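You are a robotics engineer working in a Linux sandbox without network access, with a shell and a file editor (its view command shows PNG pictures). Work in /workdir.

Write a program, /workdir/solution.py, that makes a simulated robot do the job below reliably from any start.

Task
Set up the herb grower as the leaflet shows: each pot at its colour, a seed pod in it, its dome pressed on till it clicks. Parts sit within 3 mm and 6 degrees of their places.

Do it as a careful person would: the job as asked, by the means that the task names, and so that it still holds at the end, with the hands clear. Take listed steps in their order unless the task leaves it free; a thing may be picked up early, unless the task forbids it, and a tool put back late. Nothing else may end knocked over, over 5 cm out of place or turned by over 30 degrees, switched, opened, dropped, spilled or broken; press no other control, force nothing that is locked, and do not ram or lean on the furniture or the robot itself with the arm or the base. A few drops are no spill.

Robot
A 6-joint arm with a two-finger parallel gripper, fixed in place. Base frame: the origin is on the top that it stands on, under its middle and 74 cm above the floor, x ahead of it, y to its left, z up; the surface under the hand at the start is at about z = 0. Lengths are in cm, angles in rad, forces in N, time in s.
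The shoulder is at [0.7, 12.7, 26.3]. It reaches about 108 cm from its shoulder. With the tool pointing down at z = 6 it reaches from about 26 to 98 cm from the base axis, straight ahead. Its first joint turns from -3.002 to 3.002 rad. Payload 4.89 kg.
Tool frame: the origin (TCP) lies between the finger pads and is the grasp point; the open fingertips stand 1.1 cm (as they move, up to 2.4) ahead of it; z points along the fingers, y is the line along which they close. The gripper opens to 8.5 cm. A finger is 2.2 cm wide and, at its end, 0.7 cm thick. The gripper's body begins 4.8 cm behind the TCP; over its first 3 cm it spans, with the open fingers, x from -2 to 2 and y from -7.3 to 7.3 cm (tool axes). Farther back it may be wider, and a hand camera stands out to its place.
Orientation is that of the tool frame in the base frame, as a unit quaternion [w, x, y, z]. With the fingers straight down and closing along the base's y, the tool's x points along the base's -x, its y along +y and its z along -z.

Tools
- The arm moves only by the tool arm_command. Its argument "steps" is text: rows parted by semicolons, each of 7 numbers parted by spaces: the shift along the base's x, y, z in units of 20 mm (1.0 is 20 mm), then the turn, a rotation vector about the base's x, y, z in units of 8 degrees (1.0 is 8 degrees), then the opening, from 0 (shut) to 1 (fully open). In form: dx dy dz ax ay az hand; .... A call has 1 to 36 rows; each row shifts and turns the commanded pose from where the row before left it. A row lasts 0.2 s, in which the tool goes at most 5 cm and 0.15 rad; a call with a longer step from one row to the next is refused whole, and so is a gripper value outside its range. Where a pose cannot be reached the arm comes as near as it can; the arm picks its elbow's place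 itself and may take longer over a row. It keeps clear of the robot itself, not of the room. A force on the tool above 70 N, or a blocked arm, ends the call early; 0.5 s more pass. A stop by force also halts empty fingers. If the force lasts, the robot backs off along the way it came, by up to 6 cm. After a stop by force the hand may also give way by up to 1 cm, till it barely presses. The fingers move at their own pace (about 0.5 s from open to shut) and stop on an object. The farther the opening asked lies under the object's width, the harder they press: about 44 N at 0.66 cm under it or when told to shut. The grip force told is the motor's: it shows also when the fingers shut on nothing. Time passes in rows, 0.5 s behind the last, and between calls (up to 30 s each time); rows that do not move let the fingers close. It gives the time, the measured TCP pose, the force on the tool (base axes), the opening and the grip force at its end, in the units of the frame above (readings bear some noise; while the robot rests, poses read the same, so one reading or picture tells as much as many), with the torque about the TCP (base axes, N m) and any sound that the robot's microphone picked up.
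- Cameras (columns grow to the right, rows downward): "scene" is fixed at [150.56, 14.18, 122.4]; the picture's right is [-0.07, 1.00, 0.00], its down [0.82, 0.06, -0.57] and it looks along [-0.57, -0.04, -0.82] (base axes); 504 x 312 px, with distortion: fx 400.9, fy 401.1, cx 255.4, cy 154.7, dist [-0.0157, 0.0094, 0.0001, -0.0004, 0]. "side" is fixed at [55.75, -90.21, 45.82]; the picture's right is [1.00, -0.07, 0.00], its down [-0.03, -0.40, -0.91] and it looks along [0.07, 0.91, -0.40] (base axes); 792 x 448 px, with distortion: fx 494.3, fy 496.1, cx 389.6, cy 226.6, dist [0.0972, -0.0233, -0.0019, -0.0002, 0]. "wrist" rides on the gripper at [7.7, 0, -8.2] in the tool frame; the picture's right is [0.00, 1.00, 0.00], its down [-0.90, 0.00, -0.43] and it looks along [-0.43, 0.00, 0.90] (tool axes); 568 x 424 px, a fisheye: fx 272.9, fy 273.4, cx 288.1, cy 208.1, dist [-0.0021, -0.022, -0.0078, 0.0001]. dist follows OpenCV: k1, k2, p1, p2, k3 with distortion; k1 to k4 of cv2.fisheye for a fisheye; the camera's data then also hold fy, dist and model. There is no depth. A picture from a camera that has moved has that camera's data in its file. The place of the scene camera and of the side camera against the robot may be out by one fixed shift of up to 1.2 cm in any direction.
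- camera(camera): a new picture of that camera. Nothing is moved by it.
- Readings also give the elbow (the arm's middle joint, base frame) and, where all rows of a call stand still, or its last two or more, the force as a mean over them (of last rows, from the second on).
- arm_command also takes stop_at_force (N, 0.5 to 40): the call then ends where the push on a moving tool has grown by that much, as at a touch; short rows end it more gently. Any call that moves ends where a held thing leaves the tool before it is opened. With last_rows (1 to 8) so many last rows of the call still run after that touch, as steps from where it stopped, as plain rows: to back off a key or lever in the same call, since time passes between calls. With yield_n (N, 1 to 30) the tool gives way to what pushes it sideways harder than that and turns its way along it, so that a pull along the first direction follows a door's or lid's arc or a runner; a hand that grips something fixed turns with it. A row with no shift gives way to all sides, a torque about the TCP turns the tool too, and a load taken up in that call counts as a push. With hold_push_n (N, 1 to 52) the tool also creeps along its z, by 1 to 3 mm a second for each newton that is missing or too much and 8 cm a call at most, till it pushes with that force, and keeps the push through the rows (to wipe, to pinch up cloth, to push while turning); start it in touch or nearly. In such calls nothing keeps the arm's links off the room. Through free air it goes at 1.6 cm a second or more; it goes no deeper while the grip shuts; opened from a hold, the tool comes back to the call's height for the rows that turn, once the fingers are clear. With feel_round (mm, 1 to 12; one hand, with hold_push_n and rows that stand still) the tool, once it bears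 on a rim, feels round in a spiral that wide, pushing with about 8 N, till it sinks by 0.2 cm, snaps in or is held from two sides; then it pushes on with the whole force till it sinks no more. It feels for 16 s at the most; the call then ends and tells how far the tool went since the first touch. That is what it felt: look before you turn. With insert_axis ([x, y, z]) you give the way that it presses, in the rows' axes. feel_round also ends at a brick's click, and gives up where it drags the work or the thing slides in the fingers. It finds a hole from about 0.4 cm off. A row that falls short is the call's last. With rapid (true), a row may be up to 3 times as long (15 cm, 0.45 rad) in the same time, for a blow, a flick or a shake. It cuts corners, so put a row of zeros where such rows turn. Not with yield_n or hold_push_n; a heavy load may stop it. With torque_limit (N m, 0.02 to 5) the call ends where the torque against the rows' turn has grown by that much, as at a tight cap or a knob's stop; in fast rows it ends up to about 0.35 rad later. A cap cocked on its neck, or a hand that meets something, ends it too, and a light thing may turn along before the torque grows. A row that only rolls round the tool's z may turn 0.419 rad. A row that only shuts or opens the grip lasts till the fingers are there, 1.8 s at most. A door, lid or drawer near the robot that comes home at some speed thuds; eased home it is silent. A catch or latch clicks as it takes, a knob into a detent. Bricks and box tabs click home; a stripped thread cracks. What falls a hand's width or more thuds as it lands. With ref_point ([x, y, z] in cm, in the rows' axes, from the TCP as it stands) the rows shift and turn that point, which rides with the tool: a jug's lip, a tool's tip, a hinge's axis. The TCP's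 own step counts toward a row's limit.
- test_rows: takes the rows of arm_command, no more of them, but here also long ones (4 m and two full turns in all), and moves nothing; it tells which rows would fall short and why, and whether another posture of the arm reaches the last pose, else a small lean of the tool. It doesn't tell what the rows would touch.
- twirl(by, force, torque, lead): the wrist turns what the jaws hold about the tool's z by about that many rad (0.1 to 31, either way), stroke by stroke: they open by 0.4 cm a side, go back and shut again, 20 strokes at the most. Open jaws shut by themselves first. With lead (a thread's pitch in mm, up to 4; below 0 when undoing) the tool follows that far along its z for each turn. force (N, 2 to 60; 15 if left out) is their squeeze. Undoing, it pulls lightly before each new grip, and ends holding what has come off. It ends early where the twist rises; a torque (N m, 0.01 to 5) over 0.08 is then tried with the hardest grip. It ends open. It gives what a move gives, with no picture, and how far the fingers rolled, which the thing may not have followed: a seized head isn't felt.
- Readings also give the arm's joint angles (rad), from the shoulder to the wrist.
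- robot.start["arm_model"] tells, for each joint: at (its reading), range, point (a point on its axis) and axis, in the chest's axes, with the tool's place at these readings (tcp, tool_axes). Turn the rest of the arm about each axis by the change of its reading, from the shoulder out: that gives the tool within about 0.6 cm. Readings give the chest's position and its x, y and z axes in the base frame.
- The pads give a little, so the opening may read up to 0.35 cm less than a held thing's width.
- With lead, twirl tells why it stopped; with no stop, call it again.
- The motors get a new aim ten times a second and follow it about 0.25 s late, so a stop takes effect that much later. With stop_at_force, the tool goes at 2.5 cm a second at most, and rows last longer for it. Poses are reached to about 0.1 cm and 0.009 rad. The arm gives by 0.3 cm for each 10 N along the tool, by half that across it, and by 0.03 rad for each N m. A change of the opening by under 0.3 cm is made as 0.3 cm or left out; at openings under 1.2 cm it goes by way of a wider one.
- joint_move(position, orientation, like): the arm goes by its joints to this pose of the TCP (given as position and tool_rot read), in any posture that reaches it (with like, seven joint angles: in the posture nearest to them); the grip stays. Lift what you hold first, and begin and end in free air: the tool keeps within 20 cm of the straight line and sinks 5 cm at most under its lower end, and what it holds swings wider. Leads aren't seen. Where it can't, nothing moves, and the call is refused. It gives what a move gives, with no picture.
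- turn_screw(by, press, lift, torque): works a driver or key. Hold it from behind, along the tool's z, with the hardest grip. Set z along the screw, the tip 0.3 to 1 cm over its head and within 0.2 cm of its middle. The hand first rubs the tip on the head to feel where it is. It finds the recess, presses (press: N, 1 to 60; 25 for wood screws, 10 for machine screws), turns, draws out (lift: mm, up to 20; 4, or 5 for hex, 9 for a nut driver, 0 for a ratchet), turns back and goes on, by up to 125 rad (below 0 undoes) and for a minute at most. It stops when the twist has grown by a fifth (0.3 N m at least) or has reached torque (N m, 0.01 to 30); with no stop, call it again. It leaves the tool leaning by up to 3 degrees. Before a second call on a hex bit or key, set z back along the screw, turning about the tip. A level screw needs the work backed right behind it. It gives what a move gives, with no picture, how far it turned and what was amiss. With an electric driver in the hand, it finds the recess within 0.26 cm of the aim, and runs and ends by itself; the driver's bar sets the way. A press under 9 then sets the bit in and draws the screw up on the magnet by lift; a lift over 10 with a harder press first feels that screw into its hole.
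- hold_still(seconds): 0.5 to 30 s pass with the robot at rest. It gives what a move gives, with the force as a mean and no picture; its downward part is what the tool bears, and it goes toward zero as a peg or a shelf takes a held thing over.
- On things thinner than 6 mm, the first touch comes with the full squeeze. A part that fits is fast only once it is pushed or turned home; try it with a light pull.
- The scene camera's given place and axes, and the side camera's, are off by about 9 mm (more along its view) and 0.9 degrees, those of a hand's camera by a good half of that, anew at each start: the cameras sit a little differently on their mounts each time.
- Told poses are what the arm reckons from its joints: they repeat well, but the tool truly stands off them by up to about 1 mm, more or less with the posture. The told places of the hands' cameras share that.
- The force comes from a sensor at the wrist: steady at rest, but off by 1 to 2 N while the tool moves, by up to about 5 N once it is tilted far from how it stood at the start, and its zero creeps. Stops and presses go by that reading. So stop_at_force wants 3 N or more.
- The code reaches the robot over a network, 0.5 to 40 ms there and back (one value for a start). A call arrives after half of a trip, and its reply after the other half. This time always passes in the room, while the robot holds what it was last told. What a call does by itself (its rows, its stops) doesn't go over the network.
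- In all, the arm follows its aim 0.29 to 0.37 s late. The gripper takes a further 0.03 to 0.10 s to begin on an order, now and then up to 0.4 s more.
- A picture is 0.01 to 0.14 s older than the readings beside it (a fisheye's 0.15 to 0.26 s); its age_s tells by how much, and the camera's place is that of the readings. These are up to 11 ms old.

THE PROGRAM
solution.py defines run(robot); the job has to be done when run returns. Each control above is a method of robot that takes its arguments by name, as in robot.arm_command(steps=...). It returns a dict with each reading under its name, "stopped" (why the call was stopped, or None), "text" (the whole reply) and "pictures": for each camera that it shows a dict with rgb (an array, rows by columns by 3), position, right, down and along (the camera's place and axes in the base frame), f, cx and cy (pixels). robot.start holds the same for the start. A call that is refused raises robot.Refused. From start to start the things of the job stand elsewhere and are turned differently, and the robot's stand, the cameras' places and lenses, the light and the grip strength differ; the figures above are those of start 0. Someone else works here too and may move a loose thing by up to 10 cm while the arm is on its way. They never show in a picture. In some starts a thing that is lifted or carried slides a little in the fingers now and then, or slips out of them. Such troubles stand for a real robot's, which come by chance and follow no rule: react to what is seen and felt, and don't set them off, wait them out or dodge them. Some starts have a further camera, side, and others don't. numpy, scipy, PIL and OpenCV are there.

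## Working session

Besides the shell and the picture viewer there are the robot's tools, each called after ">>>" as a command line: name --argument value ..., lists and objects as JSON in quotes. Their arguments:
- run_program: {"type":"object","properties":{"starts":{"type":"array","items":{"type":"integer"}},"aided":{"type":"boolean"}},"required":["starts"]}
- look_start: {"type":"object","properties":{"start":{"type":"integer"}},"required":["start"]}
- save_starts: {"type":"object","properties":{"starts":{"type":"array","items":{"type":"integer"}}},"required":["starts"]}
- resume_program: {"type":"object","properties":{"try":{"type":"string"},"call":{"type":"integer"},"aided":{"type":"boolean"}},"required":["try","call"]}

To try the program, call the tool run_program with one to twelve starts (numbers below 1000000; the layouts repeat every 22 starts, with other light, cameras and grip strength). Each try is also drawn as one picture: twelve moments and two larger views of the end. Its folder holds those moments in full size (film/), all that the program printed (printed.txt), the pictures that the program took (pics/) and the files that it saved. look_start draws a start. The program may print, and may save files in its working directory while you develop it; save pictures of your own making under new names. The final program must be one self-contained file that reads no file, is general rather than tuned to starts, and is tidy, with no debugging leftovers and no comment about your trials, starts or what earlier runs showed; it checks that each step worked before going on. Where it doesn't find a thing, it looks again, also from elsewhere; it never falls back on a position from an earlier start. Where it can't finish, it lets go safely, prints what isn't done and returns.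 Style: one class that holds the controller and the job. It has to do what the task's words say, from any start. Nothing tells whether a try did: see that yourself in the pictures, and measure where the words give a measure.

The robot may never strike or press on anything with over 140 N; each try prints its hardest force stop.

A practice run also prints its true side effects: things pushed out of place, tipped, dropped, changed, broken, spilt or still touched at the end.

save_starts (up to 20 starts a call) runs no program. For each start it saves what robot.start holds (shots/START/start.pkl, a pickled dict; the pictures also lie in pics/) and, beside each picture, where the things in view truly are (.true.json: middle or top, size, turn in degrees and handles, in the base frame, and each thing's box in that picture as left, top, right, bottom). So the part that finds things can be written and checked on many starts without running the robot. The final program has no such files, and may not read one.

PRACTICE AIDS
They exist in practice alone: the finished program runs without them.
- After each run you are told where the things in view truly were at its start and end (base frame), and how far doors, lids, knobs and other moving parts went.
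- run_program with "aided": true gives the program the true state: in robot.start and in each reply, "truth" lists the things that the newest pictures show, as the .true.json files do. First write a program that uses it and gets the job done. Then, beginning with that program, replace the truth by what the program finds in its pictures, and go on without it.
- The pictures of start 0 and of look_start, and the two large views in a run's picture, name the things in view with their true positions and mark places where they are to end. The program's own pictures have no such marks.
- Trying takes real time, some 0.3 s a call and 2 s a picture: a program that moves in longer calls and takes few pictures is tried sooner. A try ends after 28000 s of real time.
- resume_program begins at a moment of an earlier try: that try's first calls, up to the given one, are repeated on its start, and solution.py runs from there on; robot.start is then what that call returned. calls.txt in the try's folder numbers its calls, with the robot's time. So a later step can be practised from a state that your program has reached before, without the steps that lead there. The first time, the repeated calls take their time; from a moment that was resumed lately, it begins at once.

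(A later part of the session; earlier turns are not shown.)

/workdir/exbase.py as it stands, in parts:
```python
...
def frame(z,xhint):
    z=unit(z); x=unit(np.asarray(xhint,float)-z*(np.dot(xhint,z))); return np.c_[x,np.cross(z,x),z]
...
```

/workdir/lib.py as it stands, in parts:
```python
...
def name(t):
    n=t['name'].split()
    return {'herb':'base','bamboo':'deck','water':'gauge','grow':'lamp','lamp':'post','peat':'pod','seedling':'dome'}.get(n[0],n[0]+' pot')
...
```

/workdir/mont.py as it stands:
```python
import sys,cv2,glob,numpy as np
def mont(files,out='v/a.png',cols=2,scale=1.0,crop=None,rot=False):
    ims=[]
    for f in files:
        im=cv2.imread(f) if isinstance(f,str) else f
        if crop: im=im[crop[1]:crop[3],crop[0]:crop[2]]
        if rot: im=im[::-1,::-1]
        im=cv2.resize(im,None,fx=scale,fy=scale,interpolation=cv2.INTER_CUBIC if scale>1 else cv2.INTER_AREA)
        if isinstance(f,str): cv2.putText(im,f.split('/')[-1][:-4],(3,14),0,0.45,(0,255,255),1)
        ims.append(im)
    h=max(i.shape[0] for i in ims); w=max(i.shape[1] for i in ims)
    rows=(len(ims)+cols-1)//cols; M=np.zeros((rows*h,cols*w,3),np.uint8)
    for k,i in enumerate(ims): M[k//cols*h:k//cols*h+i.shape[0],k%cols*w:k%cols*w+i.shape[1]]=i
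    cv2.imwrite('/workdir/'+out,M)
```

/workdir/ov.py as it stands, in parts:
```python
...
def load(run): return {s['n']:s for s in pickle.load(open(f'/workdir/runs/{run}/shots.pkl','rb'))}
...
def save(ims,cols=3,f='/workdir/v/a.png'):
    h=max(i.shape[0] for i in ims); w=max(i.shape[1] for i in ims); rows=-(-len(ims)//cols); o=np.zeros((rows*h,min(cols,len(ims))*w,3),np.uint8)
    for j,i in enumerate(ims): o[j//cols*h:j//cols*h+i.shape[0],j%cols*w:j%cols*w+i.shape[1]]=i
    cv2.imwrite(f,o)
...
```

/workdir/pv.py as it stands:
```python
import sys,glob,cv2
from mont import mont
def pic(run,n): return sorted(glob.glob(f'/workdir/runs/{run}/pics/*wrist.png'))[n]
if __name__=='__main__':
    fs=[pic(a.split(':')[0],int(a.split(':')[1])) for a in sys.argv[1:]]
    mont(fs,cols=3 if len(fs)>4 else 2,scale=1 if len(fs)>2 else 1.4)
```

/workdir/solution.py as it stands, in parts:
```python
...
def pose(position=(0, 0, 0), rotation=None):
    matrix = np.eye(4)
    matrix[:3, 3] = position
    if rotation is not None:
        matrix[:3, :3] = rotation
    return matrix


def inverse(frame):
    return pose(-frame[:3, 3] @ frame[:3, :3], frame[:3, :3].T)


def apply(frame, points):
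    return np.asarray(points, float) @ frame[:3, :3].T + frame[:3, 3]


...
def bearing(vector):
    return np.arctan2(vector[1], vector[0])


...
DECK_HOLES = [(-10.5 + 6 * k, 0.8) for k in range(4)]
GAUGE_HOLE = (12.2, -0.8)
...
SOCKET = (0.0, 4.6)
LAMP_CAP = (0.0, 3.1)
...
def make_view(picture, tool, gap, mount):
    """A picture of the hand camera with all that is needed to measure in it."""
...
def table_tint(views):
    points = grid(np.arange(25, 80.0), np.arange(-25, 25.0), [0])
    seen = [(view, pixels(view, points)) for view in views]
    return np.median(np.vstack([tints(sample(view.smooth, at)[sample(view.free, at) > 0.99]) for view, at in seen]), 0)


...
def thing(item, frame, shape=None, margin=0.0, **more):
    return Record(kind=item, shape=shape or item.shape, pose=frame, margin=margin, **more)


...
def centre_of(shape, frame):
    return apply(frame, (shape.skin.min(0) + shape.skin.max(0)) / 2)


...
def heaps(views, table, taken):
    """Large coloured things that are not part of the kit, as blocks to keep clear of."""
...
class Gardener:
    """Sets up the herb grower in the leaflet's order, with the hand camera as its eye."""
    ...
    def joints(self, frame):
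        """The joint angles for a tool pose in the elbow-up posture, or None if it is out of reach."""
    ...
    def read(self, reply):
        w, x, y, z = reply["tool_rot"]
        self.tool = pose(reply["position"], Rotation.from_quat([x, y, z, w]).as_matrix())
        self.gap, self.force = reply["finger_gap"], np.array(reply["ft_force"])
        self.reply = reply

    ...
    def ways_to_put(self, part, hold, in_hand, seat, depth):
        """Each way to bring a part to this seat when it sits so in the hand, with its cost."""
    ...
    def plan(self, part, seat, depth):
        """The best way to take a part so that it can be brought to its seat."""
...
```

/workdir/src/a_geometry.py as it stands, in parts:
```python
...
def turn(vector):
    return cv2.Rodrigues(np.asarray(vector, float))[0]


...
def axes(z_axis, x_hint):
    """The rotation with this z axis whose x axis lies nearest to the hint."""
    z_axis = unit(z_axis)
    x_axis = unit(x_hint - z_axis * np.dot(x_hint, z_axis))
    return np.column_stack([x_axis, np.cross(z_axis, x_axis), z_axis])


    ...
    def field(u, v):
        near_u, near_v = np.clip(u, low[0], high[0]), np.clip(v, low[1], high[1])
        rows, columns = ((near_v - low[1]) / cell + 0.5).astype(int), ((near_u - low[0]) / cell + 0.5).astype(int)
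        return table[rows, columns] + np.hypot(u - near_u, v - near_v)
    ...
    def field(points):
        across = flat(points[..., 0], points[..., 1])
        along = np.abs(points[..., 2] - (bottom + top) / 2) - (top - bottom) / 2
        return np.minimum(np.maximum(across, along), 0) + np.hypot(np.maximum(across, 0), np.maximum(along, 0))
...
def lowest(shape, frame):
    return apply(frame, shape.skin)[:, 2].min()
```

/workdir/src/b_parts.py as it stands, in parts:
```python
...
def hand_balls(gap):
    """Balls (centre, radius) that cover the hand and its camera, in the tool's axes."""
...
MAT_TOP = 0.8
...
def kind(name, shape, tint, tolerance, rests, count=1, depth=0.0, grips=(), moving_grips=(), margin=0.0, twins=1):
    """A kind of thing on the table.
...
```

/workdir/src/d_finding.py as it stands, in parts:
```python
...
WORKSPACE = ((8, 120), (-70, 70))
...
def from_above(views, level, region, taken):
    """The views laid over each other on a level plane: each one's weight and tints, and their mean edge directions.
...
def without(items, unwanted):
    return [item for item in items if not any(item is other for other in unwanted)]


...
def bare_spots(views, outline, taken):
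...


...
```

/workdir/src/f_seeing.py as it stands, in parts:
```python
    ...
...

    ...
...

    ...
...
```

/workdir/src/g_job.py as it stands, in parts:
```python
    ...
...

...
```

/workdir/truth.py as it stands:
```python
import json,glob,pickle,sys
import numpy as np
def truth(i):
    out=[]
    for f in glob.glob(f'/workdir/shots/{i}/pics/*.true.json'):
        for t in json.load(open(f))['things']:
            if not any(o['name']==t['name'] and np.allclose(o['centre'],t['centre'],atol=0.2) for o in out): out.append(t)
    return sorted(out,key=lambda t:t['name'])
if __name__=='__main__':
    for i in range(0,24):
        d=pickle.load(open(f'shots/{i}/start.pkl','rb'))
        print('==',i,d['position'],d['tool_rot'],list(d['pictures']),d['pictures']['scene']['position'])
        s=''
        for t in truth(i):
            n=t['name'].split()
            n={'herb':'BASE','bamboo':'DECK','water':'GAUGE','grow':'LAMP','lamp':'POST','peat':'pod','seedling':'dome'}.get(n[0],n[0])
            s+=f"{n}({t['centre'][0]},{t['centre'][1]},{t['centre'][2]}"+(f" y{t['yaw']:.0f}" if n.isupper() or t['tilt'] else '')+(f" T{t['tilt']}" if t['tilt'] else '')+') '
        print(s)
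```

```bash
    """Points of the table inside an outline, and for each how far it is to anything but an even, empty surface."""
    plan = from_above(views, 0.4, WORKSPACE, taken)
    inside = plane_field(outline, cell=CELL)(plan.points[..., 0], plan.points[..., 1]) < 0
    bare = inside & (sum(weight for weight, _ in plan.layers) > 0.5) & (np.abs(plan.edges) < 0.2)
    return plan.points * (1, 1, 0), CELL * cv2.distanceTransform(np.uint8(bare), cv2.DIST_L2, 5)


def label_tint(views, deck, x):
    """The colour of the label in front of the deck's hole at x, without its white lettering."""
    points = apply(deck.pose, grid(x + np.linspace(-2, 2, 21), LABEL_ROW + np.linspace(-0.6, 0.6, 7), [0.8]))
    seen = np.vstack([tints(sample(view.smooth, pixels(view, points))) for view in best_views(views, points.mean(0), 2)])
    return np.median(seen[seen[:, 2] <= np.median(seen[:, 2])], 0)


def calibrate(''')
open(p,'w').write(s.rstrip('\n')+'\n\n')

p='src/e_arm.py'; s=open(p).read()
s=s.replace('''MAT_TOP = 0.8


class''','''class''').lstrip('\n'); s='\n'+s
s=s.replace('''thing(Record(name="stand", shape=stand_shape()), pose())''','''obstacle("stand", stand_shape(), pose(), 0.5)''')
s=s.replace('''        self.things, self.built, self.views = [], [], []
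        self.base = self.table = self.held = None
''','''        self.things, self.built, self.overview, self.shunned = [], [], [], []
        self.base = self.table = self.outline = self.held = None
        self.clicked = False
''')
s=s.replace('''        self.limits[4] = (0.35, np.pi - 0.35)
        picture = start["pictures"]["wrist"]
        self.camera_in_tool = inverse(self.tool) @ make_view(picture, self.tool, self.gap, self.mount).told
''','''        self.limits[2, 0], self.limits[4], self.limits[5] = 0.2, (0.35, np.pi - 0.35), (-3, 3)
        self.camera_in_tool = inverse(self.tool) @ told_pose(start["pictures"]["wrist"])
''')
s=s.replace("[other for other in self.things if not among(other, but)]","without(self.things, but)").replace("other.margin","other.kind.margin")
s=s.replace('''        self.gap, self.force = reply["finger_gap"], np.array(reply["ft_force"])
        self.reply = reply
''','''        self.gap, self.squeeze = reply["finger_gap"], reply["gripper_force"]
        sounds = " ".join(words for words in reply.get("text", "").splitlines() if words.startswith("heard"))
        self.clicked = self.clicked or "snap" in sounds or "click" in sounds
''')
s=s.replace('''        self.read(robot.start)
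        self.opening = FULL_GAP
''','''        self.opening = FULL_GAP
''').replace('''        self.clicked = False
''','''        self.clicked = False
        self.read(robot.start)
''',1)
s=s.replace('''            self.read(self.robot.arm_command(steps=";".join(rows[first:first + 36]), **options))
            if self.reply["stopped"]:
                return self.reply["stopped"]
''','''            reply = self.robot.arm_command(steps=";".join(rows[first:first + 36]), **options)
            self.read(reply)
            if reply["stopped"]:
                return reply["stopped"]
''')
s=s[:s.index('    def settle(')]+'''    def hover(self, goal):
        """Come down on a pose nearby. The arm ignores tiny steps, so each correction ends in a short stroke."""
        for _ in range(3):
            if self.follow([shifted(goal, 0.5 * Z), goal], (1.0, 0.17)):
                return
            if np.linalg.norm((self.tool - goal)[:2, 3]) < 0.03 and distance(self.tool, goal)[1] < 0.005:
                return

'''+s[s.index('    def set_fingers('):]
s=s.replace('''        lowest = np.min(apply(frame, balls[:, :3])[:, 2] - balls[:, 3])
        lifted = shifted(frame, Z * max(0, height - lowest))''','''        bottom = np.min(apply(frame, balls[:, :3])[:, 2] - balls[:, 3])
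        lifted = shifted(frame, Z * max(0, height - bottom))''')
open(p,'w').write(s)
EOF
cat > src/f_seeing.py <<'EOF'
    # ------------------------------------------------------------ looking

    def camera_pose(self, target, direction, pitch, reach):
        """The tool pose that shows the target from this far, looking along direction and pitch away from plumb."""
        along = np.sin(pitch) * heading(direction) - np.cos(pitch) * Z
        eye = pose(target - reach * along, axes(along, heading(direction + np.pi / 2)))
        return eye @ inverse(self.camera_in_tool @ self.mount)

    def picture(self):
        self.read(self.robot.hold_still(seconds=0.5))
        return make_view(self.robot.camera(camera="wrist")["pictures"]["wrist"], self.tool, self.gap, self.mount)

    def survey(self, swing=0):
        """Pictures of the whole table from high above everything on it; swing (degrees) shifts them all."""
        if not self.held:
            self.opening = FULL_GAP
        self.follow([self.raised(self.tool, self.carried(), 35)])
        views = []
        for radius, azimuth, pitch in SURVEY:
            direction = np.radians(azimuth + swing)
            eye = self.shoulder * (1, 1, 0) + radius * heading(direction) + 44 * Z
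            self.follow(self.sweep(self.tool, self.raised(self.camera_pose(eye, direction, pitch, 0), self.carried(), 28)))
            views.append(self.picture())
        return views

    def look_at(self, point, turns, pitch, reach, count=1):
        """Pictures of a point from the first of these directions (from the radial one) that the arm can take."""
        views = []
        for spin in turns:
            for lean in (pitch, pitch + 0.25, pitch + 0.5):
                goal = self.camera_pose(point, bearing(point - self.shoulder) + spin, lean, reach)
                if len(views) < count and self.clearance([goal], self.carried(), [self.held]) > 2 and self.travel(goal):
                    views.append(self.picture())
                    break
        return views

    def known(self, name):
        return [part for part in self.things if part.kind.name == name]

    def add(self, name, views, region=WORKSPACE):
        """Look in the views for the things of a kind that are missing, and tell whether all are known now."""
        item = self.kinds[name]
        missing = item.count - len(self.known(name))
        for match in find(item, views, self.table, region, self.things, missing)[:missing] if missing else ():
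            if match.score > 0.33:
                self.things.append(match)
                if name == "post":
                    self.choose_foot(match)
        return len(self.known(name)) == item.count

    def choose_foot(self, post):
        """Of the post's two ends, the one that lies nearer to the arm becomes its foot."""
        if post.pose[:3, 2] @ (centre_of(post.shape, post.pose) - self.shoulder) < 0:
            post.pose = post.pose @ pose(POST_LENGTH * Z, turn(X * np.pi))

    def learn_camera(self):
        """Find the base and the deck, and learn from them how the hand camera truly sits."""
        for swing in SWINGS:
            self.things, views = [], self.survey(swing)
            self.table = table_tint(views)
            if self.add("base", views) and self.add("deck", views):
                self.add("leaflet", views)
                self.base = self.things[0]
                middle = apply(self.base.pose, 7 * Z)
                for turns, pitch in (((1.7, 1.3, 2.1), 0.55), ((0, 0.4, -0.4), 0.15), ((-1.7, -1.3, -2.1), 0.55)):
                    views += self.look_at(middle, turns, pitch, 32)
                self.things, self.built = self.things[:2], [self.base]
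                self.mount = calibrate(views, self.things, self.mount)
                return views
        raise RuntimeError("the base and the deck were not found")

    def take_stock(self):
        """Find everything on the table."""
        views = self.overview = self.learn_camera()
        self.add("leaflet", views)
        self.things += heaps(views, self.table, self.things)
        if not all([self.add(name, views) for name in self.kinds]):
            views = self.survey(SWINGS[1])
            for name in self.kinds:
                self.add(name, views)
        feet = np.vstack([apply(part.pose, part.shape.skin) for part in self.things])
        self.outline = cv2.convexHull(np.float32(feet[feet[:, 2] < 3, :2]))[:, 0]

    def read_labels(self):
        """The kind of pot that the label at each of the deck's holes asks for."""
        deck, = self.known("deck")
        pots = [item for item in self.kinds.values() if item.name.endswith(" pot")]
        white = self.kinds["post"].tint
        labels = [label_tint(self.overview, deck, x) - self.table for x, _ in DECK_HOLES]
        kinship = np.array([[unit((label - white)[:2]) @ unit((item.tint - white)[:2]) for item in pots] for label in labels])
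        return [pots[k].name for k in linear_sum_assignment(kinship, maximize=True)[1]]

    def search(self, name, near=None):
        """Look for a missing thing round the point where it was last, then all over the table."""
        if near is not None:
            views = self.look_at(near * (1, 1, 0), (0, 0.8, -0.8, 0.4, -0.4), 0.3, 38, count=3)
            if views and self.add(name, views, [(middle - 30, middle + 30) for middle in near[:2]]):
                return
        for swing in SWINGS:
            if self.add(name, self.survey(swing)):
                return

    def lose(self, part):
        """Forget where a part was, and look for it."""
        self.things = without(self.things, [part])
        self.search(part.kind.name, centre_of(part.shape, part.pose))

    def track(self, part, views):
        """Measure a loose part again where it was last seen, and tell whether the newest view shows it there."""
        lean, others = 0.05 if part.shape.round else 0.02, without(self.things, [part])
        guesses = [shifted(part.pose, rise * Z) for rise in (0, 0.4, -0.4)]
        match = best_fit(part.shape, guesses, views, (0.3, 0.3, 0.06, lean, lean, 0.05), others=others)
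        if agreement(part.shape, match.pose, views[-1:], others) < 0.3:
            return False
        part.pose = match.pose
        return True

    def move_built(self, base_pose):
        change = base_pose @ inverse(self.base.pose)
        for part in self.built:
            part.pose = change @ part.pose

    def track_base(self, view):
        """Measure the base again, with all that is built on it, and tell whether it is still there."""
        match = fit(self.base.shape, self.base.pose, [view], (0.3, 0.3, 0.01, 0.0005, 0.0005, 0.02), (3.1, 2, 1.3, 0.9),
                    without(self.things, [self.base]))
        if match.score > 0.3:
            self.move_built(match.pose)
        return match.score > 0.3

    def find_base(self):
        """Look for the base after it has been moved."""
        middle = apply(self.base.pose, 7 * Z)
        views = self.look_at(middle, (0, 0.8, -0.8, 0.4, -0.4), 0.3, 42, count=3)
        region = [(centre - 32, centre + 32) for centre in middle[:2]]
        matches = find(self.base.kind, views, self.table, region, without(self.things, self.built)) if views else []
        if matches and matches[0].score > 0.2:
            self.move_built(matches[0].pose)

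    def track_held(self, view):
        """Measure how the held part sits between the fingers; it may have slid or swung in them."""
        part = self.held
        part.pose = self.tool @ part.in_hand
        pads, across = apply(self.tool, 1.5 * Z), self.tool[:3, 1]
        guesses = [shifted(swung(part.pose, pads, swing * across), -slide * Z)
                   for slide in (0, 0.5, 1) for swing in (0, -0.1, 0.1, -0.25, 0.25)]
        stiffness = np.diag(1 / np.square([0.15, 0.15, 0.02, 0, 0, 0] + np.r_[0, 0, 0, 1, 1, 1] * 1.0))
        stiffness[3:, 3:] = self.tool[:3, :3] @ np.diag(1 / np.square([0.01, 0.05, 0.01])) @ self.tool[:3, :3].T
        match = best_fit(part.shape, guesses, [view], stiffness, (3.1, 2, 1.3, 0.9), without(self.things, [part]))
        if match.score > 0.25:
            part.pose, part.in_hand = match.pose, inverse(self.tool) @ match.pose

    def track_seat(self, view, step):
        """The pose of a step's seat, from the edges of its support round the seat's rim."""
        support = step.support
        shape = excerpt(support.shape, step.rim, step.extent)
        match = fit(shape, support.pose, [view], (0.07, 0.07, 0.005, 0.0005, 0.0005, 0.002), (1.5, 1, 0.8),
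                    without(self.things, [support]))
        return (match.pose if match.score > 0.3 else support.pose) @ step.place

EOF
cat > src/g_job.py <<'EOF'
    # ------------------------------------------------------------ choosing how to hold a part

    def ways(self, part, frame, tool_on_part, openings, rolls=(0,)):
        """Each tool pose that holds a part at this pose and can come and go freely, with its cost."""
        if part.shape.round and abs(frame[2, 2]) < 0.9:
            frame = pose(frame[:3, 3], axes(frame[:3, 2], Z))
        floor = min(MAT_TOP, lowest(part.shape, frame))
        ways = []
        for twin in part.kind.twins:
            for roll in rolls:
                tool = frame @ twin @ pose(rotation=turn(Z * roll)) @ tool_on_part
                if tool[2, 2] > -0.25 or abs(tool[2, 1]) > 0.35 + abs(roll):
                    continue
                path = [tool, backed(tool, 2), backed(tool, 7), shifted(tool, 3 * Z)]
                room = self.clearance(path, hand_balls(max(openings)), [part], floor)
                if room > 0.03:
                    room = min(room, self.clearance([tool], hand_balls(min(openings)), [part], floor))
                if room > 0.03:
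                    failures = sum(np.all(np.array(distance(tool, other)) < (2, 0.4)) for other in self.shunned)
                    cost = self.strain(tool) + 3 * abs(roll) + 2 * abs(tool[2, 1]) - min(room, 1.2) + 2 * failures
                    ways.append(Record(cost=cost, tool=tool, frame=frame @ twin, twin=twin))
        return ways

    def ways_to_put(self, part, hold, tool_on_part, targets):
        """Each way to bring a part that is held so to any of the targets, the cheapest first."""
        found = []
        for target in targets:
            frame = shifted(target.pose, hold.drop * Z * (target.rim is not None))
            for way in self.ways(part, frame, tool_on_part, (hold.width, hold.width + LET_GO)):
                way.cost += target.cost
                if target.rim is not None:
                    eye = shifted(way.tool, part.kind.depth * Z) @ self.camera_in_tool
                    way.cost += sum(hidden_by(other.shape, other.pose, target.rim[None] + 0.2 * Z, eye[:3, 3], 0)[0]
                                    for other in without(self.built, [part]))
                found.append(way)
        return sorted(found, key=lambda way: way.cost)

    def plan(self, part, frame, grips, targets):
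        """The best way to take a part at this pose so that it can be brought to one of the targets, or None."""
        best = None
        for hold in grips:
            takes = self.ways(part, frame, hold.pose, (hold.width, hold.opening), hold.rolls)
            puts = takes and self.ways_to_put(part, hold, hold.pose, targets)
            if puts:
                take = min(takes, key=lambda way: way.cost)
                cost = hold.cost + take.cost + puts[0].cost
                if best is None or cost < best.cost:
                    best = Record(cost=cost, part=part, hold=hold, tool=take.tool)
        return best

    @staticmethod
    def seat_target(step):
        return Record(pose=step.support.pose @ step.place, rim=apply(step.support.pose, step.rim), cost=0.0)

    def stopovers(self, part, step):
        """Poses on bare table in which a part can be laid down, and what it costs to fit it from there."""
        points, room = bare_spots(self.overview, self.outline, without(self.things, [part]))
        cells = np.argwhere(room > 2.5)[::7]
        remoteness = np.abs(np.linalg.norm((points[tuple(cells.T)] - self.shoulder)[:, :2], axis=1) - 65)
        targets = []
        for rest in part.kind.rests if len(cells) else ():
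            for yaw in np.arange(8 if rest.period else 1) * np.pi / 4:
                frame = pose(rotation=turn(Z * yaw)) @ rest.pose
                frame = shifted(frame, -centre_of(part.kind.shape, frame) * (1, 1, 0))
                covered = cells[:, None] + np.round(apply(frame, part.kind.shape.skin)[:, :2] / CELL).astype(int)
                least = room[tuple(np.clip(covered, 0, np.array(room.shape) - 1).T)].min(0)
                merit = np.minimum(least, 3) - remoteness / 20
                best = merit.argmax()
                frame = shifted(frame, points[tuple(cells[best])])
                onward = least[best] > 0.7 and self.plan(part, frame, part.kind.grips, [self.seat_target(step)])
                if onward:
                    targets.append(Record(pose=frame, rim=None, cost=onward.cost - merit[best]))
        return targets

    # ------------------------------------------------------------ taking a part and letting it go

    def holding(self):
        """Whether the part taken is still between the fingers."""
        return self.squeeze > 3 and self.gap < self.held.hold.width + 0.8

    def take(self, plan):
        """Take a part as planned, and tell whether it came along."""
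        part, hold, planned = plan.part, plan.hold, plan.part.pose
        tool_on_part = inverse(planned) @ plan.tool
        self.opening = hold.opening
        if not self.travel(backed(plan.tool, 7)):
            self.shunned.append(plan.tool)
            return False
        views = []
        for back, pace in ((3, 0.5), (0, 0.3)):
            views.append(self.picture())
            if not self.track(part, views):
                self.follow([backed(plan.tool, 7)], 1.5)
                self.lose(part)
                return False
            if np.linalg.norm(centre_of(part.shape, part.pose) - centre_of(part.shape, planned)) > 1.2:
                return False
            tool = part.pose @ tool_on_part
            stopped = self.follow([backed(tool, back + 2.5), backed(tool, back)], (0.5, pace), stop_at_force=5)
            if distance(self.tool, backed(tool, back))[0] > 0.5:
                self.shunned.append(plan.tool)
                self.follow([backed(tool, 7)], 1.5)
                return False
        if stopped:
            self.follow([shifted(self.tool, 0.25 * Z)])
        part.in_hand = self.centred_in_hand(hold, inverse(self.tool) @ tool)
        self.set_fingers(hold.shut)
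        self.held, part.shape, part.hold = part, part.kind.shape, hold
        if self.holding():
            self.follow([shifted(self.tool, max(3, part.kind.depth + 0.5) * Z)], 0.8)
        else:
            self.shunned.append(plan.tool)
        return self.holding()

    @staticmethod
    def centred_in_hand(hold, miss):
        """How a part sits in the hand that misses its grip by this much; the closing fingers centre it."""
        return pose(miss[:3, 3] * (1, 0, 1)) @ inverse(hold.pose)

    def let_go(self):
        """Open the fingers a little and draw them back from the part."""
        part, self.held = self.held, None
        part.pose = self.tool @ part.in_hand
        self.set_fingers(max(part.hold.width, self.gap) + LET_GO)
        self.follow([backed(self.tool, 6)], 1.5)

    def lay_down(self, targets):
        """Set the held part down on the table at the best of these poses."""
        part = self.held
        for way in self.ways_to_put(part, part.hold, inverse(part.in_hand), targets)[:4]:
            if self.holding() and self.travel(shifted(way.tool, 3 * Z)):
                self.track_held(self.picture())
                tool = way.frame @ inverse(part.in_hand)
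                self.follow([shifted(tool, 1.5 * Z), shifted(tool, -0.4 * Z)], (0.4, 0.12), stop_at_force=4)
                if self.holding():
                    self.let_go()
                return

    # ------------------------------------------------------------ fitting a part

    def insert(self, step):
        """Lower the held part into its seat, and tell whether it went in. Where it meets the rim, the hand has
        felt how high the part hangs; it looks again and tries a little aside."""
        part, depth, drop = self.held, self.held.kind.depth, self.held.hold.drop
        ways = self.ways_to_put(part, part.hold, inverse(part.in_hand), [self.seat_target(step)])
        if not ways:
            return False
        twin, seat, aside = ways[0].twin, step.support.pose @ step.place, np.zeros(3)

        def goal(height):
            return shifted(seat @ twin @ inverse(part.in_hand), aside + height * Z)

        def look():
            view = self.picture()
            if not (self.holding() and self.track_base(view)):
                return None
            self.track_held(view)
            return self.track_seat(view, step)

        if not self.travel(goal(depth + 5)):
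            self.shunned.append(ways[0].tool)
            return False
        seat = look()
        if seat is None:
            return False
        self.follow([goal(depth + 3)], 1.5)
        self.follow([goal(depth + 0.8)], 0.4, stop_at_force=4)
        for aside in PROBES:
            seat = look()
            if seat is None:
                return False
            self.hover(goal(depth + 0.6))
            self.clicked = False
            stopped = self.follow([goal(max(depth - 0.8, -0.5))], 0.12, stop_at_force=4)
            if not stopped or self.tool[2, 3] < goal(depth - 0.45)[2, 3]:
                path = [goal(drop)] if drop else [goal(min(0.4, depth - 0.8)), goal(-0.6)]
                self.follow(path, (0.25, 0.12)[:len(path)], stop_at_force=12)
            height = self.tool[2, 3] - goal(0)[2, 3]
            self.note("height", height, aside)
            if not self.holding():
                return False
            if height < drop + max(0.4, (depth - drop) / 3):
                return True
            if height > depth - 0.45:
                part.in_hand = inverse(self.tool) @ shifted(self.tool @ part.in_hand, (depth - height) * Z)
            self.follow([shifted(self.tool, (goal(depth + 0.6)[2, 3] - self.tool[2, 3]) * Z)], 0.5)
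        return False

    def seated(self, part, step):
        """Look whether a part that was let go sits in its seat, from elsewhere too if that is in doubt."""
        seat, others = step.support.pose @ step.place, without(self.things, [part])
        views = [self.picture()]
        for more in (part.kind.name == "post", True):
            if more:
                views += self.look_at(centre_of(part.shape, seat), (0.9, -0.9, 0, 1.6, -1.6), 0.6, 26, count=2)
            match = best_fit(part.shape, [shifted(seat, rise * Z) for rise in (0, 0.6, 1.2)], views,
                             (0.15, 0.15, 0.05, 0.03, 0.03, 0.02), (3.1, 2, 1.3, 0.9), others)
            self.note("seated", match, seat)
            part.pose = match.pose
            if match.score > 0.3 and distance(match.pose, seat)[0] < 0.4 and angle_between(match.pose[:3, 2], Z) < 0.1:
                part.pose = fit(part.shape, seat, views, (0.07, 0.07, 0.005, *[0.01 if part.kind.name == "post" else 0.001] * 2, 0.01),
                                (2, 1.3, 0.9), others).pose
                return True
        if match.score <= 0.3:
            self.lose(part)
        return False

    def press(self, dome):
        """Press on a dome with the closed fingertips, harder and harder, and tell whether it clicked."""
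        top = apply(dome.pose, DOME_HEIGHT * Z) + (fingertip(0) + 0.7) * Z
        tools = [pose(top, axes(-Z, heading(angle))) for angle in np.arange(12) * np.pi / 6]
        tools = [tool for tool in tools if self.clearance([tool], hand_balls(0), [dome]) > 0.5]
        self.opening = 0.0
        if not tools or not self.travel(shifted(min(tools, key=lambda tool: distance(tool, self.tool)[1] + self.strain(tool)), 3 * Z)):
            return False
        self.hover(pose(top, self.tool[:3, :3]))
        for force in (20, 30, 40):
            if not self.clicked:
                self.follow([shifted(self.tool, -2.5 * Z)], 0.15, stop_at_force=force)
        if not self.clicked:
            self.follow([self.tool] * 10, hold_push_n=52)
        self.follow([shifted(self.tool, 4 * Z)], 1.5)
        return self.clicked

    def fetch(self, step):
        """Get a part for this step into the hand, laying it down elsewhere first where that is needed to fit it."""
        loose = without(self.known(step.name), self.built)
        if not loose:
            self.search(step.name)
            if not without(self.known(step.name), self.built):
                raise RuntimeError(f"no {step.name} was found")
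            return False
        plans = [self.plan(part, part.pose, part.kind.grips, [self.seat_target(step)]) for part in loose]
        if any(plans):
            return self.take(min(filter(None, plans), key=lambda plan: plan.cost))
        for part in loose:
            targets = self.stopovers(part, step)
            plan = self.plan(part, part.pose, part.kind.grips + part.kind.moving_grips, targets)
            if plan:
                if self.take(plan):
                    self.lay_down(targets)
                return False
        self.lose(loose[0])
        return False

    def free_hand(self, step):
        """Lay down what the hand still holds; look for what it has lost."""
        part = self.held
        if part and self.holding():
            self.follow([self.raised(self.tool, self.carried(), 14)], 1.5)
            self.lay_down(self.stopovers(part, step))
        if self.held and not self.holding():
            self.let_go()
            self.lose(part)

    def install(self, name, support, place):
        """Fit a part of this kind at a place on its support, and return it."""
        item = self.kinds[name]
        rim = np.array(place) + (LAMP_CAP + (item.depth,) if name == "lamp" else item.depth * Z)
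        step = Record(name=name, support=support, place=pose(place), rim=rim, extent=20 if name == "deck" else 8)
        for _ in range(TRIES):
            if self.held or self.fetch(step):
                part = self.held
                fitted = self.insert(step)
                if not fitted and self.holding():
                    self.find_base()
                    fitted = self.insert(step)
                if fitted:
                    self.let_go()
                    if self.seated(part, step) and (name != "dome" or self.clicked or self.press(part)):
                        self.built.append(part)
                        return part
            self.free_hand(step)
        raise RuntimeError(f"the {name} could not be fitted")

    # ------------------------------------------------------------ the job

    def work(self):
        self.take_stock()
        colours = self.read_labels()
        deck = self.install("deck", self.base, (0, -1.5, 6.2))
        self.install("gauge", deck, (*GAUGE_HOLE, 0.8 - 4.95))
        pots = [self.install(name, deck, (*hole, 0.8 - 3.58)) for name, hole in zip(colours, DECK_HOLES)]
        for pot in pots:
            self.install("pod", pot, (0, 0, 0.38))
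        for pot in pots:
            self.install("dome", pot, (0, 0, 3.9))
        post = self.install("post", self.base, (*SOCKET, 7 - SOCKET_DEPTH))
        self.install("lamp", post, (-LAMP_CAP[0], -LAMP_CAP[1], POST_LENGTH - CAP_DEPTH))
        self.follow([self.raised(self.tool, self.carried(), 36)])

    def note(self, *words):
        pass


def run(robot):
    Gardener(robot).work()
EOF
python3 - <<'EOF'
p='/workdir/src/e_arm.py'; s=open(p).read()
s=s.replace('''class Gardener:''','''SURVEY = ((28, 30, 0.2), (28, -15, 0.2), (28, -60, 0.2), (48, -52, 0.25), (48, -24, 0.25), (48, 4, 0.25), (48, 32, 0.25),
          (72, 30, 0.45), (72, 8, 0.45), (72, -14, 0.45))  # the camera's radius, azimuth (degrees) and pitch
SWINGS = (0, -11, 11)
PROBES = [np.zeros(3)] * 3 + [radius * heading(2.4 * k) for k, radius in enumerate(0.055 * np.sqrt(np.arange(1, 22)))]
LET_GO = 0.8  # how much wider than a part the fingers open to leave it
TRIES = 8


class Gardener:''')
open(p,'w').write(s)
EOF
sed -i 's/g.things=\[thing(g.kinds\[n\],p,margin=1.0\*(n==.leaflet.)) for/g.things=[thing(g.kinds[n],p) for/' off.py; sed -i 's/thing(g.kinds\[n\],P,margin=1.0\*(n==.leaflet.))/thing(g.kinds[n],P)/' mkexp.py; sed -i 's/visible_edges(v,shape,P)\[0\]/visible_edges(v,shape,P)/' ov.py; cat lib.py par.sh; grep -n "mount\|pickle" t3.py | head
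```

```text
import glob,json,sys,pickle,time
for f in sorted(glob.glob('/workdir/src/[a-d]_*.py')): exec(compile(open(f).read(),f,'exec'))
from mont import mont
from truth import truth
def survey(i,mount=np.eye(4)):
    d=glob.glob(f'/workdir/runs/009_start{i}/survey.pkl')+glob.glob(f'/workdir/runs/010_start{i}/survey.pkl')
    return [make_view(o['pic'],o['tool'],o['gap'],mount) for o in pickle.load(open(d[0],'rb'))]
def name(t):
    n=t['name'].split()
    return {'herb':'base','bamboo':'deck','water':'gauge','grow':'lamp','lamp':'post','peat':'pod','seedling':'dome'}.get(n[0],n[0]+' pot')
def draw(view,items,scale=3,pad=12):
    im=cv2.resize(view.rgb[:,:,::-1],None,fx=scale,fy=scale,interpolation=cv2.INTER_CUBIC); allp=[]
    for shape,frame in items:
        e,_=visible_edges(view,shape,frame)
        if len(e)==0: continue
        px,_=outline_pixels(view,frame,e); allp.append(px)
        for u in (px+.5)*scale-.5: cv2.circle(im,(int(round(u[0])),int(round(u[1]))),1 if scale>1.5 else 0,(255,0,0),-1)
    if not allp or pad is None: return im
    a=np.vstack(allp); lo=np.maximum((a.min(0)-pad)*scale,0).astype(int); hi=((a.max(0)+pad)*scale).astype(int)
    return np.ascontiguousarray(im[lo[1]:hi[1],lo[0]:hi[0]])
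#!/bin/bash
# par.sh script.py a b c ... : split the arguments over two processes
export OMP_NUM_THREADS=1 OPENBLAS_NUM_THREADS=1; s=$1; shift; a=(); b=(); k=0
for x in "$@"; do if ((k++ % 2)); then b+=($x); else a+=($x); fi; done
python3 $s "${a[@]}" > v/o1.txt 2>&1 & python3 $s "${b[@]}" > v/o2.txt 2>&1; wait; cat v/o1.txt v/o2.txt | sed 's/np.float64//g;s/np.float32//g'
22:    vs=survey(i,np.load(f'v/mount{i}.npy')); print('==',i,end=' ')
30:    pickle.dump([(x.kind.name,x.pose) for x in taken],open(f'v/found{i}.pkl','wb'))
```

```bash
cd /workdir
cat > off.py <<'EOF'
import glob,json,sys,pickle,time
exec(compile(''.join(open(f).read() for f in sorted(glob.glob('/workdir/src/*.py'))),'/workdir/solution.py','exec'))
from mont import mont
from truth import truth
def survey(i,mount=np.eye(4)):
    d=glob.glob(f'/workdir/runs/009_start{i}/survey.pkl')+glob.glob(f'/workdir/runs/010_start{i}/survey.pkl')
    return [make_view(o['pic'],o['tool'],o['gap'],mount) for o in pickle.load(open(d[0],'rb'))]
def gardener(i):
    g=Gardener(Record(start=pickle.load(open(f'/workdir/shots/{i}/start.pkl','rb'))))
    g.things=[thing(g.kinds[n],p) for n,p in pickle.load(open(f'/workdir/v/found{i}.pkl','rb')) if n!='heap']
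    g.base=g.things[0]; g.built=[g.base]; g.mount=np.load(f'/workdir/v/mount{i}.npy'); g.overview=survey(i,g.mount); g.table=table_tint(g.overview)
    g.things+=heaps(g.overview,g.table,g.things); g.choose_foot(g.known('post')[0])
    feet = np.vstack([apply(part.pose, part.shape.skin) for part in g.things])
    g.outline = cv2.convexHull(np.float32(feet[feet[:, 2] < 3, :2]))[:, 0]
    return g
EOF
cat > t8.py <<'EOF'
from off import *
for i in map(int,sys.argv[1:]):
    g=gardener(i); out=f'{i}: '; t0=time.time()
    col=g.read_labels(); out+=''.join(c[0] for c in col)+' '
    def step(name,support,place):
        global out
        item=g.kinds[name]
        rim = np.array(place) + (LAMP_CAP + (item.depth,) if name == "lamp" else item.depth * Z)
        st=Record(name=name, support=support, place=pose(place), rim=rim)
        loose=without(g.known(name),g.built)
        ps=[p for p in [g.plan(x,x.pose,item.grips,[g.seat_target(st)]) for x in loose] if p]
        if ps: p=min(ps,key=lambda p:p.cost); part=p.part; out+=f'{name[:3]} {p.cost:.1f}/{np.degrees(p.hold.lean):.0f}; ' if p.cost>-0.5 or abs(p.hold.lean)>.3 else ''
        else:
            part=loose[0]; T=g.stopovers(part,st); p=g.plan(part,part.pose,item.grips+item.moving_grips,T)
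            out+=f'{name[:3]} VIA {len(T)} '
            if p:
                w=g.ways_to_put(part,p.hold,p.hold.pose,T)[0]
                out+=f'{p.cost:.1f}/{np.degrees(p.hold.lean):.0f} roll{np.degrees(np.arcsin(p.tool[2,1])):.0f} h{apply(inverse(part.pose)@p.tool,2*Z)[2]:.0f} elb{g.joints(p.tool)[2]:.2f} at {centre_of(part.shape,w.frame)[:2].round()} dir{np.degrees(bearing(w.frame[:3,2])):.0f}; '
            else: out+='NONE; '
        part.pose=support.pose@pose(place); g.built.append(part); return part
    deck=step("deck", g.base, (0, -1.5, 6.2)); step("gauge", deck, (*GAUGE_HOLE, 0.8 - 4.95))
    pots=[step(c, deck, (*h, 0.8 - 3.58)) for c,h in zip(col, DECK_HOLES)]
    for p in pots: step('pod',p,(0,0,.38))
    for p in pots: step('dome',p,(0,0,3.9))
    post=step('post',g.base,(*SOCKET,3.5)); step('lamp',post,(0,-3.1,17))
    print(out,f'{time.time()-t0:.0f}s',flush=True)
EOF
./par.sh t8.py $(seq 0 21)
```

```text
0: gpyr pur -0.2/-40; pod 0.0/30; dom -0.1/0; dom -0.1/0; dom -0.1/0; dom 0.2/15; pos VIA 0 NONE; lam -0.4/24;  13s
2: gpyr dom -0.1/0; dom -0.1/0; dom -0.1/0; dom 0.2/15; pos VIA 0 NONE;  15s
4: gpyr dom -0.1/0; dom -0.1/0; dom -0.1/0; dom 0.3/0; pos VIA 0 NONE;  15s
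6: gpyr dom -0.1/0; dom -0.1/0; dom -0.0/0; dom 0.2/15; pos VIA 0 NONE;  15s
8: gpyr pod -0.4/30; dom -0.0/0; dom 0.0/0; dom 0.1/0; dom 0.3/15; pos VIA 0 NONE;  14s
10: gpyr dom -0.1/0; dom -0.1/0; dom -0.0/0; dom 0.2/15; pos VIA 0 NONE;  15s
12: gpyr dom -0.1/0; dom -0.1/0; dom -0.1/0; dom 0.2/15; pos VIA 0 NONE;  16s
14: gpyr dom -0.1/0; dom 0.0/0; dom 0.0/0; dom 0.4/15; pos VIA 0 NONE;  15s
16: gpyr dom -0.0/0; dom -0.1/0; dom -0.1/0; dom 0.3/0; pos VIA 0 NONE;  15s
18: gpyr gau -1.3/-30; dom -0.1/0; dom -0.1/0; dom -0.0/0; dom 0.3/15; pos VIA 2 5.2/-110 roll27 h14 elb0.21 at [ 53. -32.] dir-135; lam -0.4/-24;  15s
20: gpyr dom -0.1/0; dom -0.1/0; dom -0.1/0; dom 0.2/15; pos VIA 0 NONE; lam -0.4/24;  16s
1: gpyr pod VIA 3 NONE; dom 0.2/15; dom -0.0/0; dom 0.1/0; dom 0.1/0; pos VIA 0 NONE;  13s
3: gpyr dom -0.1/0; dom -0.0/0; dom 0.1/0; dom 0.3/15; pos VIA 0 NONE;  15s
5: gpyr pod -0.5/30; dom -0.1/0; dom -0.1/0; dom -0.0/0; dom 0.3/0; pos VIA 0 NONE;  14s
7: gpyr gau -1.3/-30; dom -0.1/0; dom -0.1/0; dom -0.0/0; dom 0.3/0; pos VIA 0 NONE; lam -0.3/24;  15s
9: gpyr pod -0.3/30; dom -0.1/0; dom -0.0/0; dom 0.0/0; dom 0.4/15; pos VIA 0 NONE; lam -0.9/-24;  13s
11: gpyr dom -0.1/0; dom -0.0/0; dom -0.0/0; dom 0.2/0; pos VIA 0 NONE;  15s
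13: gpyr pod VIA 9 NONE; dom -0.1/0; dom -0.1/0; dom -0.0/0; dom 0.2/15; pos VIA 0 NONE;  15s
15: gpyr dom -0.1/0; dom -0.1/0; dom -0.1/0; dom 0.3/0; pos VIA 0 NONE;  15s
17: gpyr pod VIA 9 NONE; dom -0.1/0; dom -0.0/0; dom -0.0/0; dom 0.3/15; pos VIA 0 NONE; lam -0.3/24;  15s
19: gpyr gau -1.4/-30; pod VIA 6 NONE; dom -0.1/0; dom -0.1/0; dom -0.0/0; dom 0.3/15; pos VIA 0 NONE; lam -0.1/24;  15s
21: gpyr dom -0.1/0; dom -0.1/0; dom -0.0/0; dom 0.2/0; pos VIA 0 NONE;  16s
```

```bash
cd /workdir && cat > t10.py <<'EOF'
from ov import *
ims=[]
for i in (2,19,8):
    g=gardener(i)
    plan=from_above(g.overview,0.4,WORKSPACE,g.things)
    pts,room=bare_spots(g.overview,g.outline,g.things)
    im=np.dstack([np.clip(abs(plan.edges)*500,0,255),np.clip(room*50,0,255),np.clip(sum(w for w,_ in plan.layers)*80,0,255)]).astype(np.uint8)
    ims.append(cv2.resize(im[::-1,::-1],None,fx=1.5,fy=1.5))
save(ims)
def why(g,part,frame,hold,op):
    floor=min(MAT_TOP,lowest(part.shape,frame)); res=[]
    if part.shape.round and abs(frame[2,2])<.9: frame=pose(frame[:3,3],axes(frame[:3,2],Z))
    for tw in part.kind.twins:
        tool=frame@tw@hold.pose
        if tool[2,2]>-.25 or abs(tool[2,1])>.2: continue
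        b=hand_balls(op); W=apply(tool,b[:,:3]); k=np.argmin(W[:,2]-b[:,3])
        o=[(round(float((x.shape.field(apply(inverse(x.pose),W))-b[:,3]).min()),2),x.kind.name) for x in without(g.things,[part])]
        res.append((g.joints(tool) is not None,'floor %.2f ball%d'%((W[:,2]-b[:,3]).min()-floor,k),min(o)))
    return res
g=gardener(2); p=g.known('post')[0]; fr=pose((60,-30,0),turn(Z*3))@p.kind.rests[0].pose
for h in p.kind.grips: print('post',why(g,p,fr,h,h.opening),why(g,p,fr,h,h.width))
for i in (1,13,17,19):
    g=gardener(i); p=[x for x in g.known('pod') if x.pose[2,2]<.5][0]; print(i,p.pose[:3,3].round(1),p.pose[:3,2].round(2))
    for h in p.kind.grips[5:]:
        print('  ',round(np.degrees(h.lean)),why(g,p,p.pose,h,h.width))
g=gardener(2); pot=g.known('red pot')[0]; p=g.known('pod')[0]
for h in p.kind.grips[5:]: print(round(np.degrees(h.lean)),why(g,p,pot.pose@pose((0,0,.38+h.drop)),h,h.width)[:1])
EOF
python3 t10.py
```

```text
post [(True, 'floor 0.30 ball0', (-1.54, 'red pot'))] [(True, 'floor 0.20 ball0', (-2.06, 'red pot'))]
post [(True, 'floor 0.38 ball0', (-2.1, 'red pot'))] [(True, 'floor 0.27 ball0', (-2.72, 'red pot'))]
1 [ 21.4 -23.6   1.3] [-0.45  0.89  0.07]
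   -55 [(False, 'floor 0.98 ball0', (7.16, 'yellow pot'))]
   -45 [(False, 'floor 0.81 ball0', (7.16, 'yellow pot'))]
   45 [(False, 'floor 0.81 ball10', (7.16, 'yellow pot'))]
   55 [(False, 'floor 0.98 ball10', (7.16, 'yellow pot'))]
13 [ 26.6 -18.3   1.2] [-0.68  0.73  0.08]
   -55 [(False, 'floor 0.97 ball0', (7.83, 'yellow pot'))]
   -45 [(False, 'floor 0.80 ball0', (7.83, 'yellow pot'))]
   45 [(False, 'floor 0.80 ball10', (7.83, 'yellow pot'))]
   55 [(False, 'floor 0.97 ball10', (7.83, 'yellow pot'))]
17 [ 31.5 -13.8   1.2] [-0.69  0.72  0.09]
   -55 [(False, 'floor 0.97 ball0', (6.62, 'dome'))]
   -45 [(False, 'floor 0.80 ball0', (6.63, 'dome'))]
   45 [(False, 'floor 0.80 ball10', (6.63, 'dome'))]
   55 [(False, 'floor 0.97 ball10', (6.62, 'dome'))]
19 [34.8 -8.1  1.2] [-0.6   0.8   0.07]
   -55 [(False, 'floor 0.98 ball0', (8.39, 'base'))]
   -45 [(False, 'floor 0.81 ball0', (8.79, 'base'))]
   45 [(False, 'floor 0.81 ball10', (8.79, 'base'))]
   55 [(False, 'floor 0.98 ball10', (8.39, 'base'))]
-55 [(True, 'floor 3.55 ball68', (0.46, 'red pot'))]
-45 [(True, 'floor 5.49 ball10', (0.47, 'red pot'))]
45 [(True, 'floor 5.52 ball0', (0.47, 'red pot'))]
55 [(True, 'floor 5.51 ball0', (0.46, 'red pot'))]
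```

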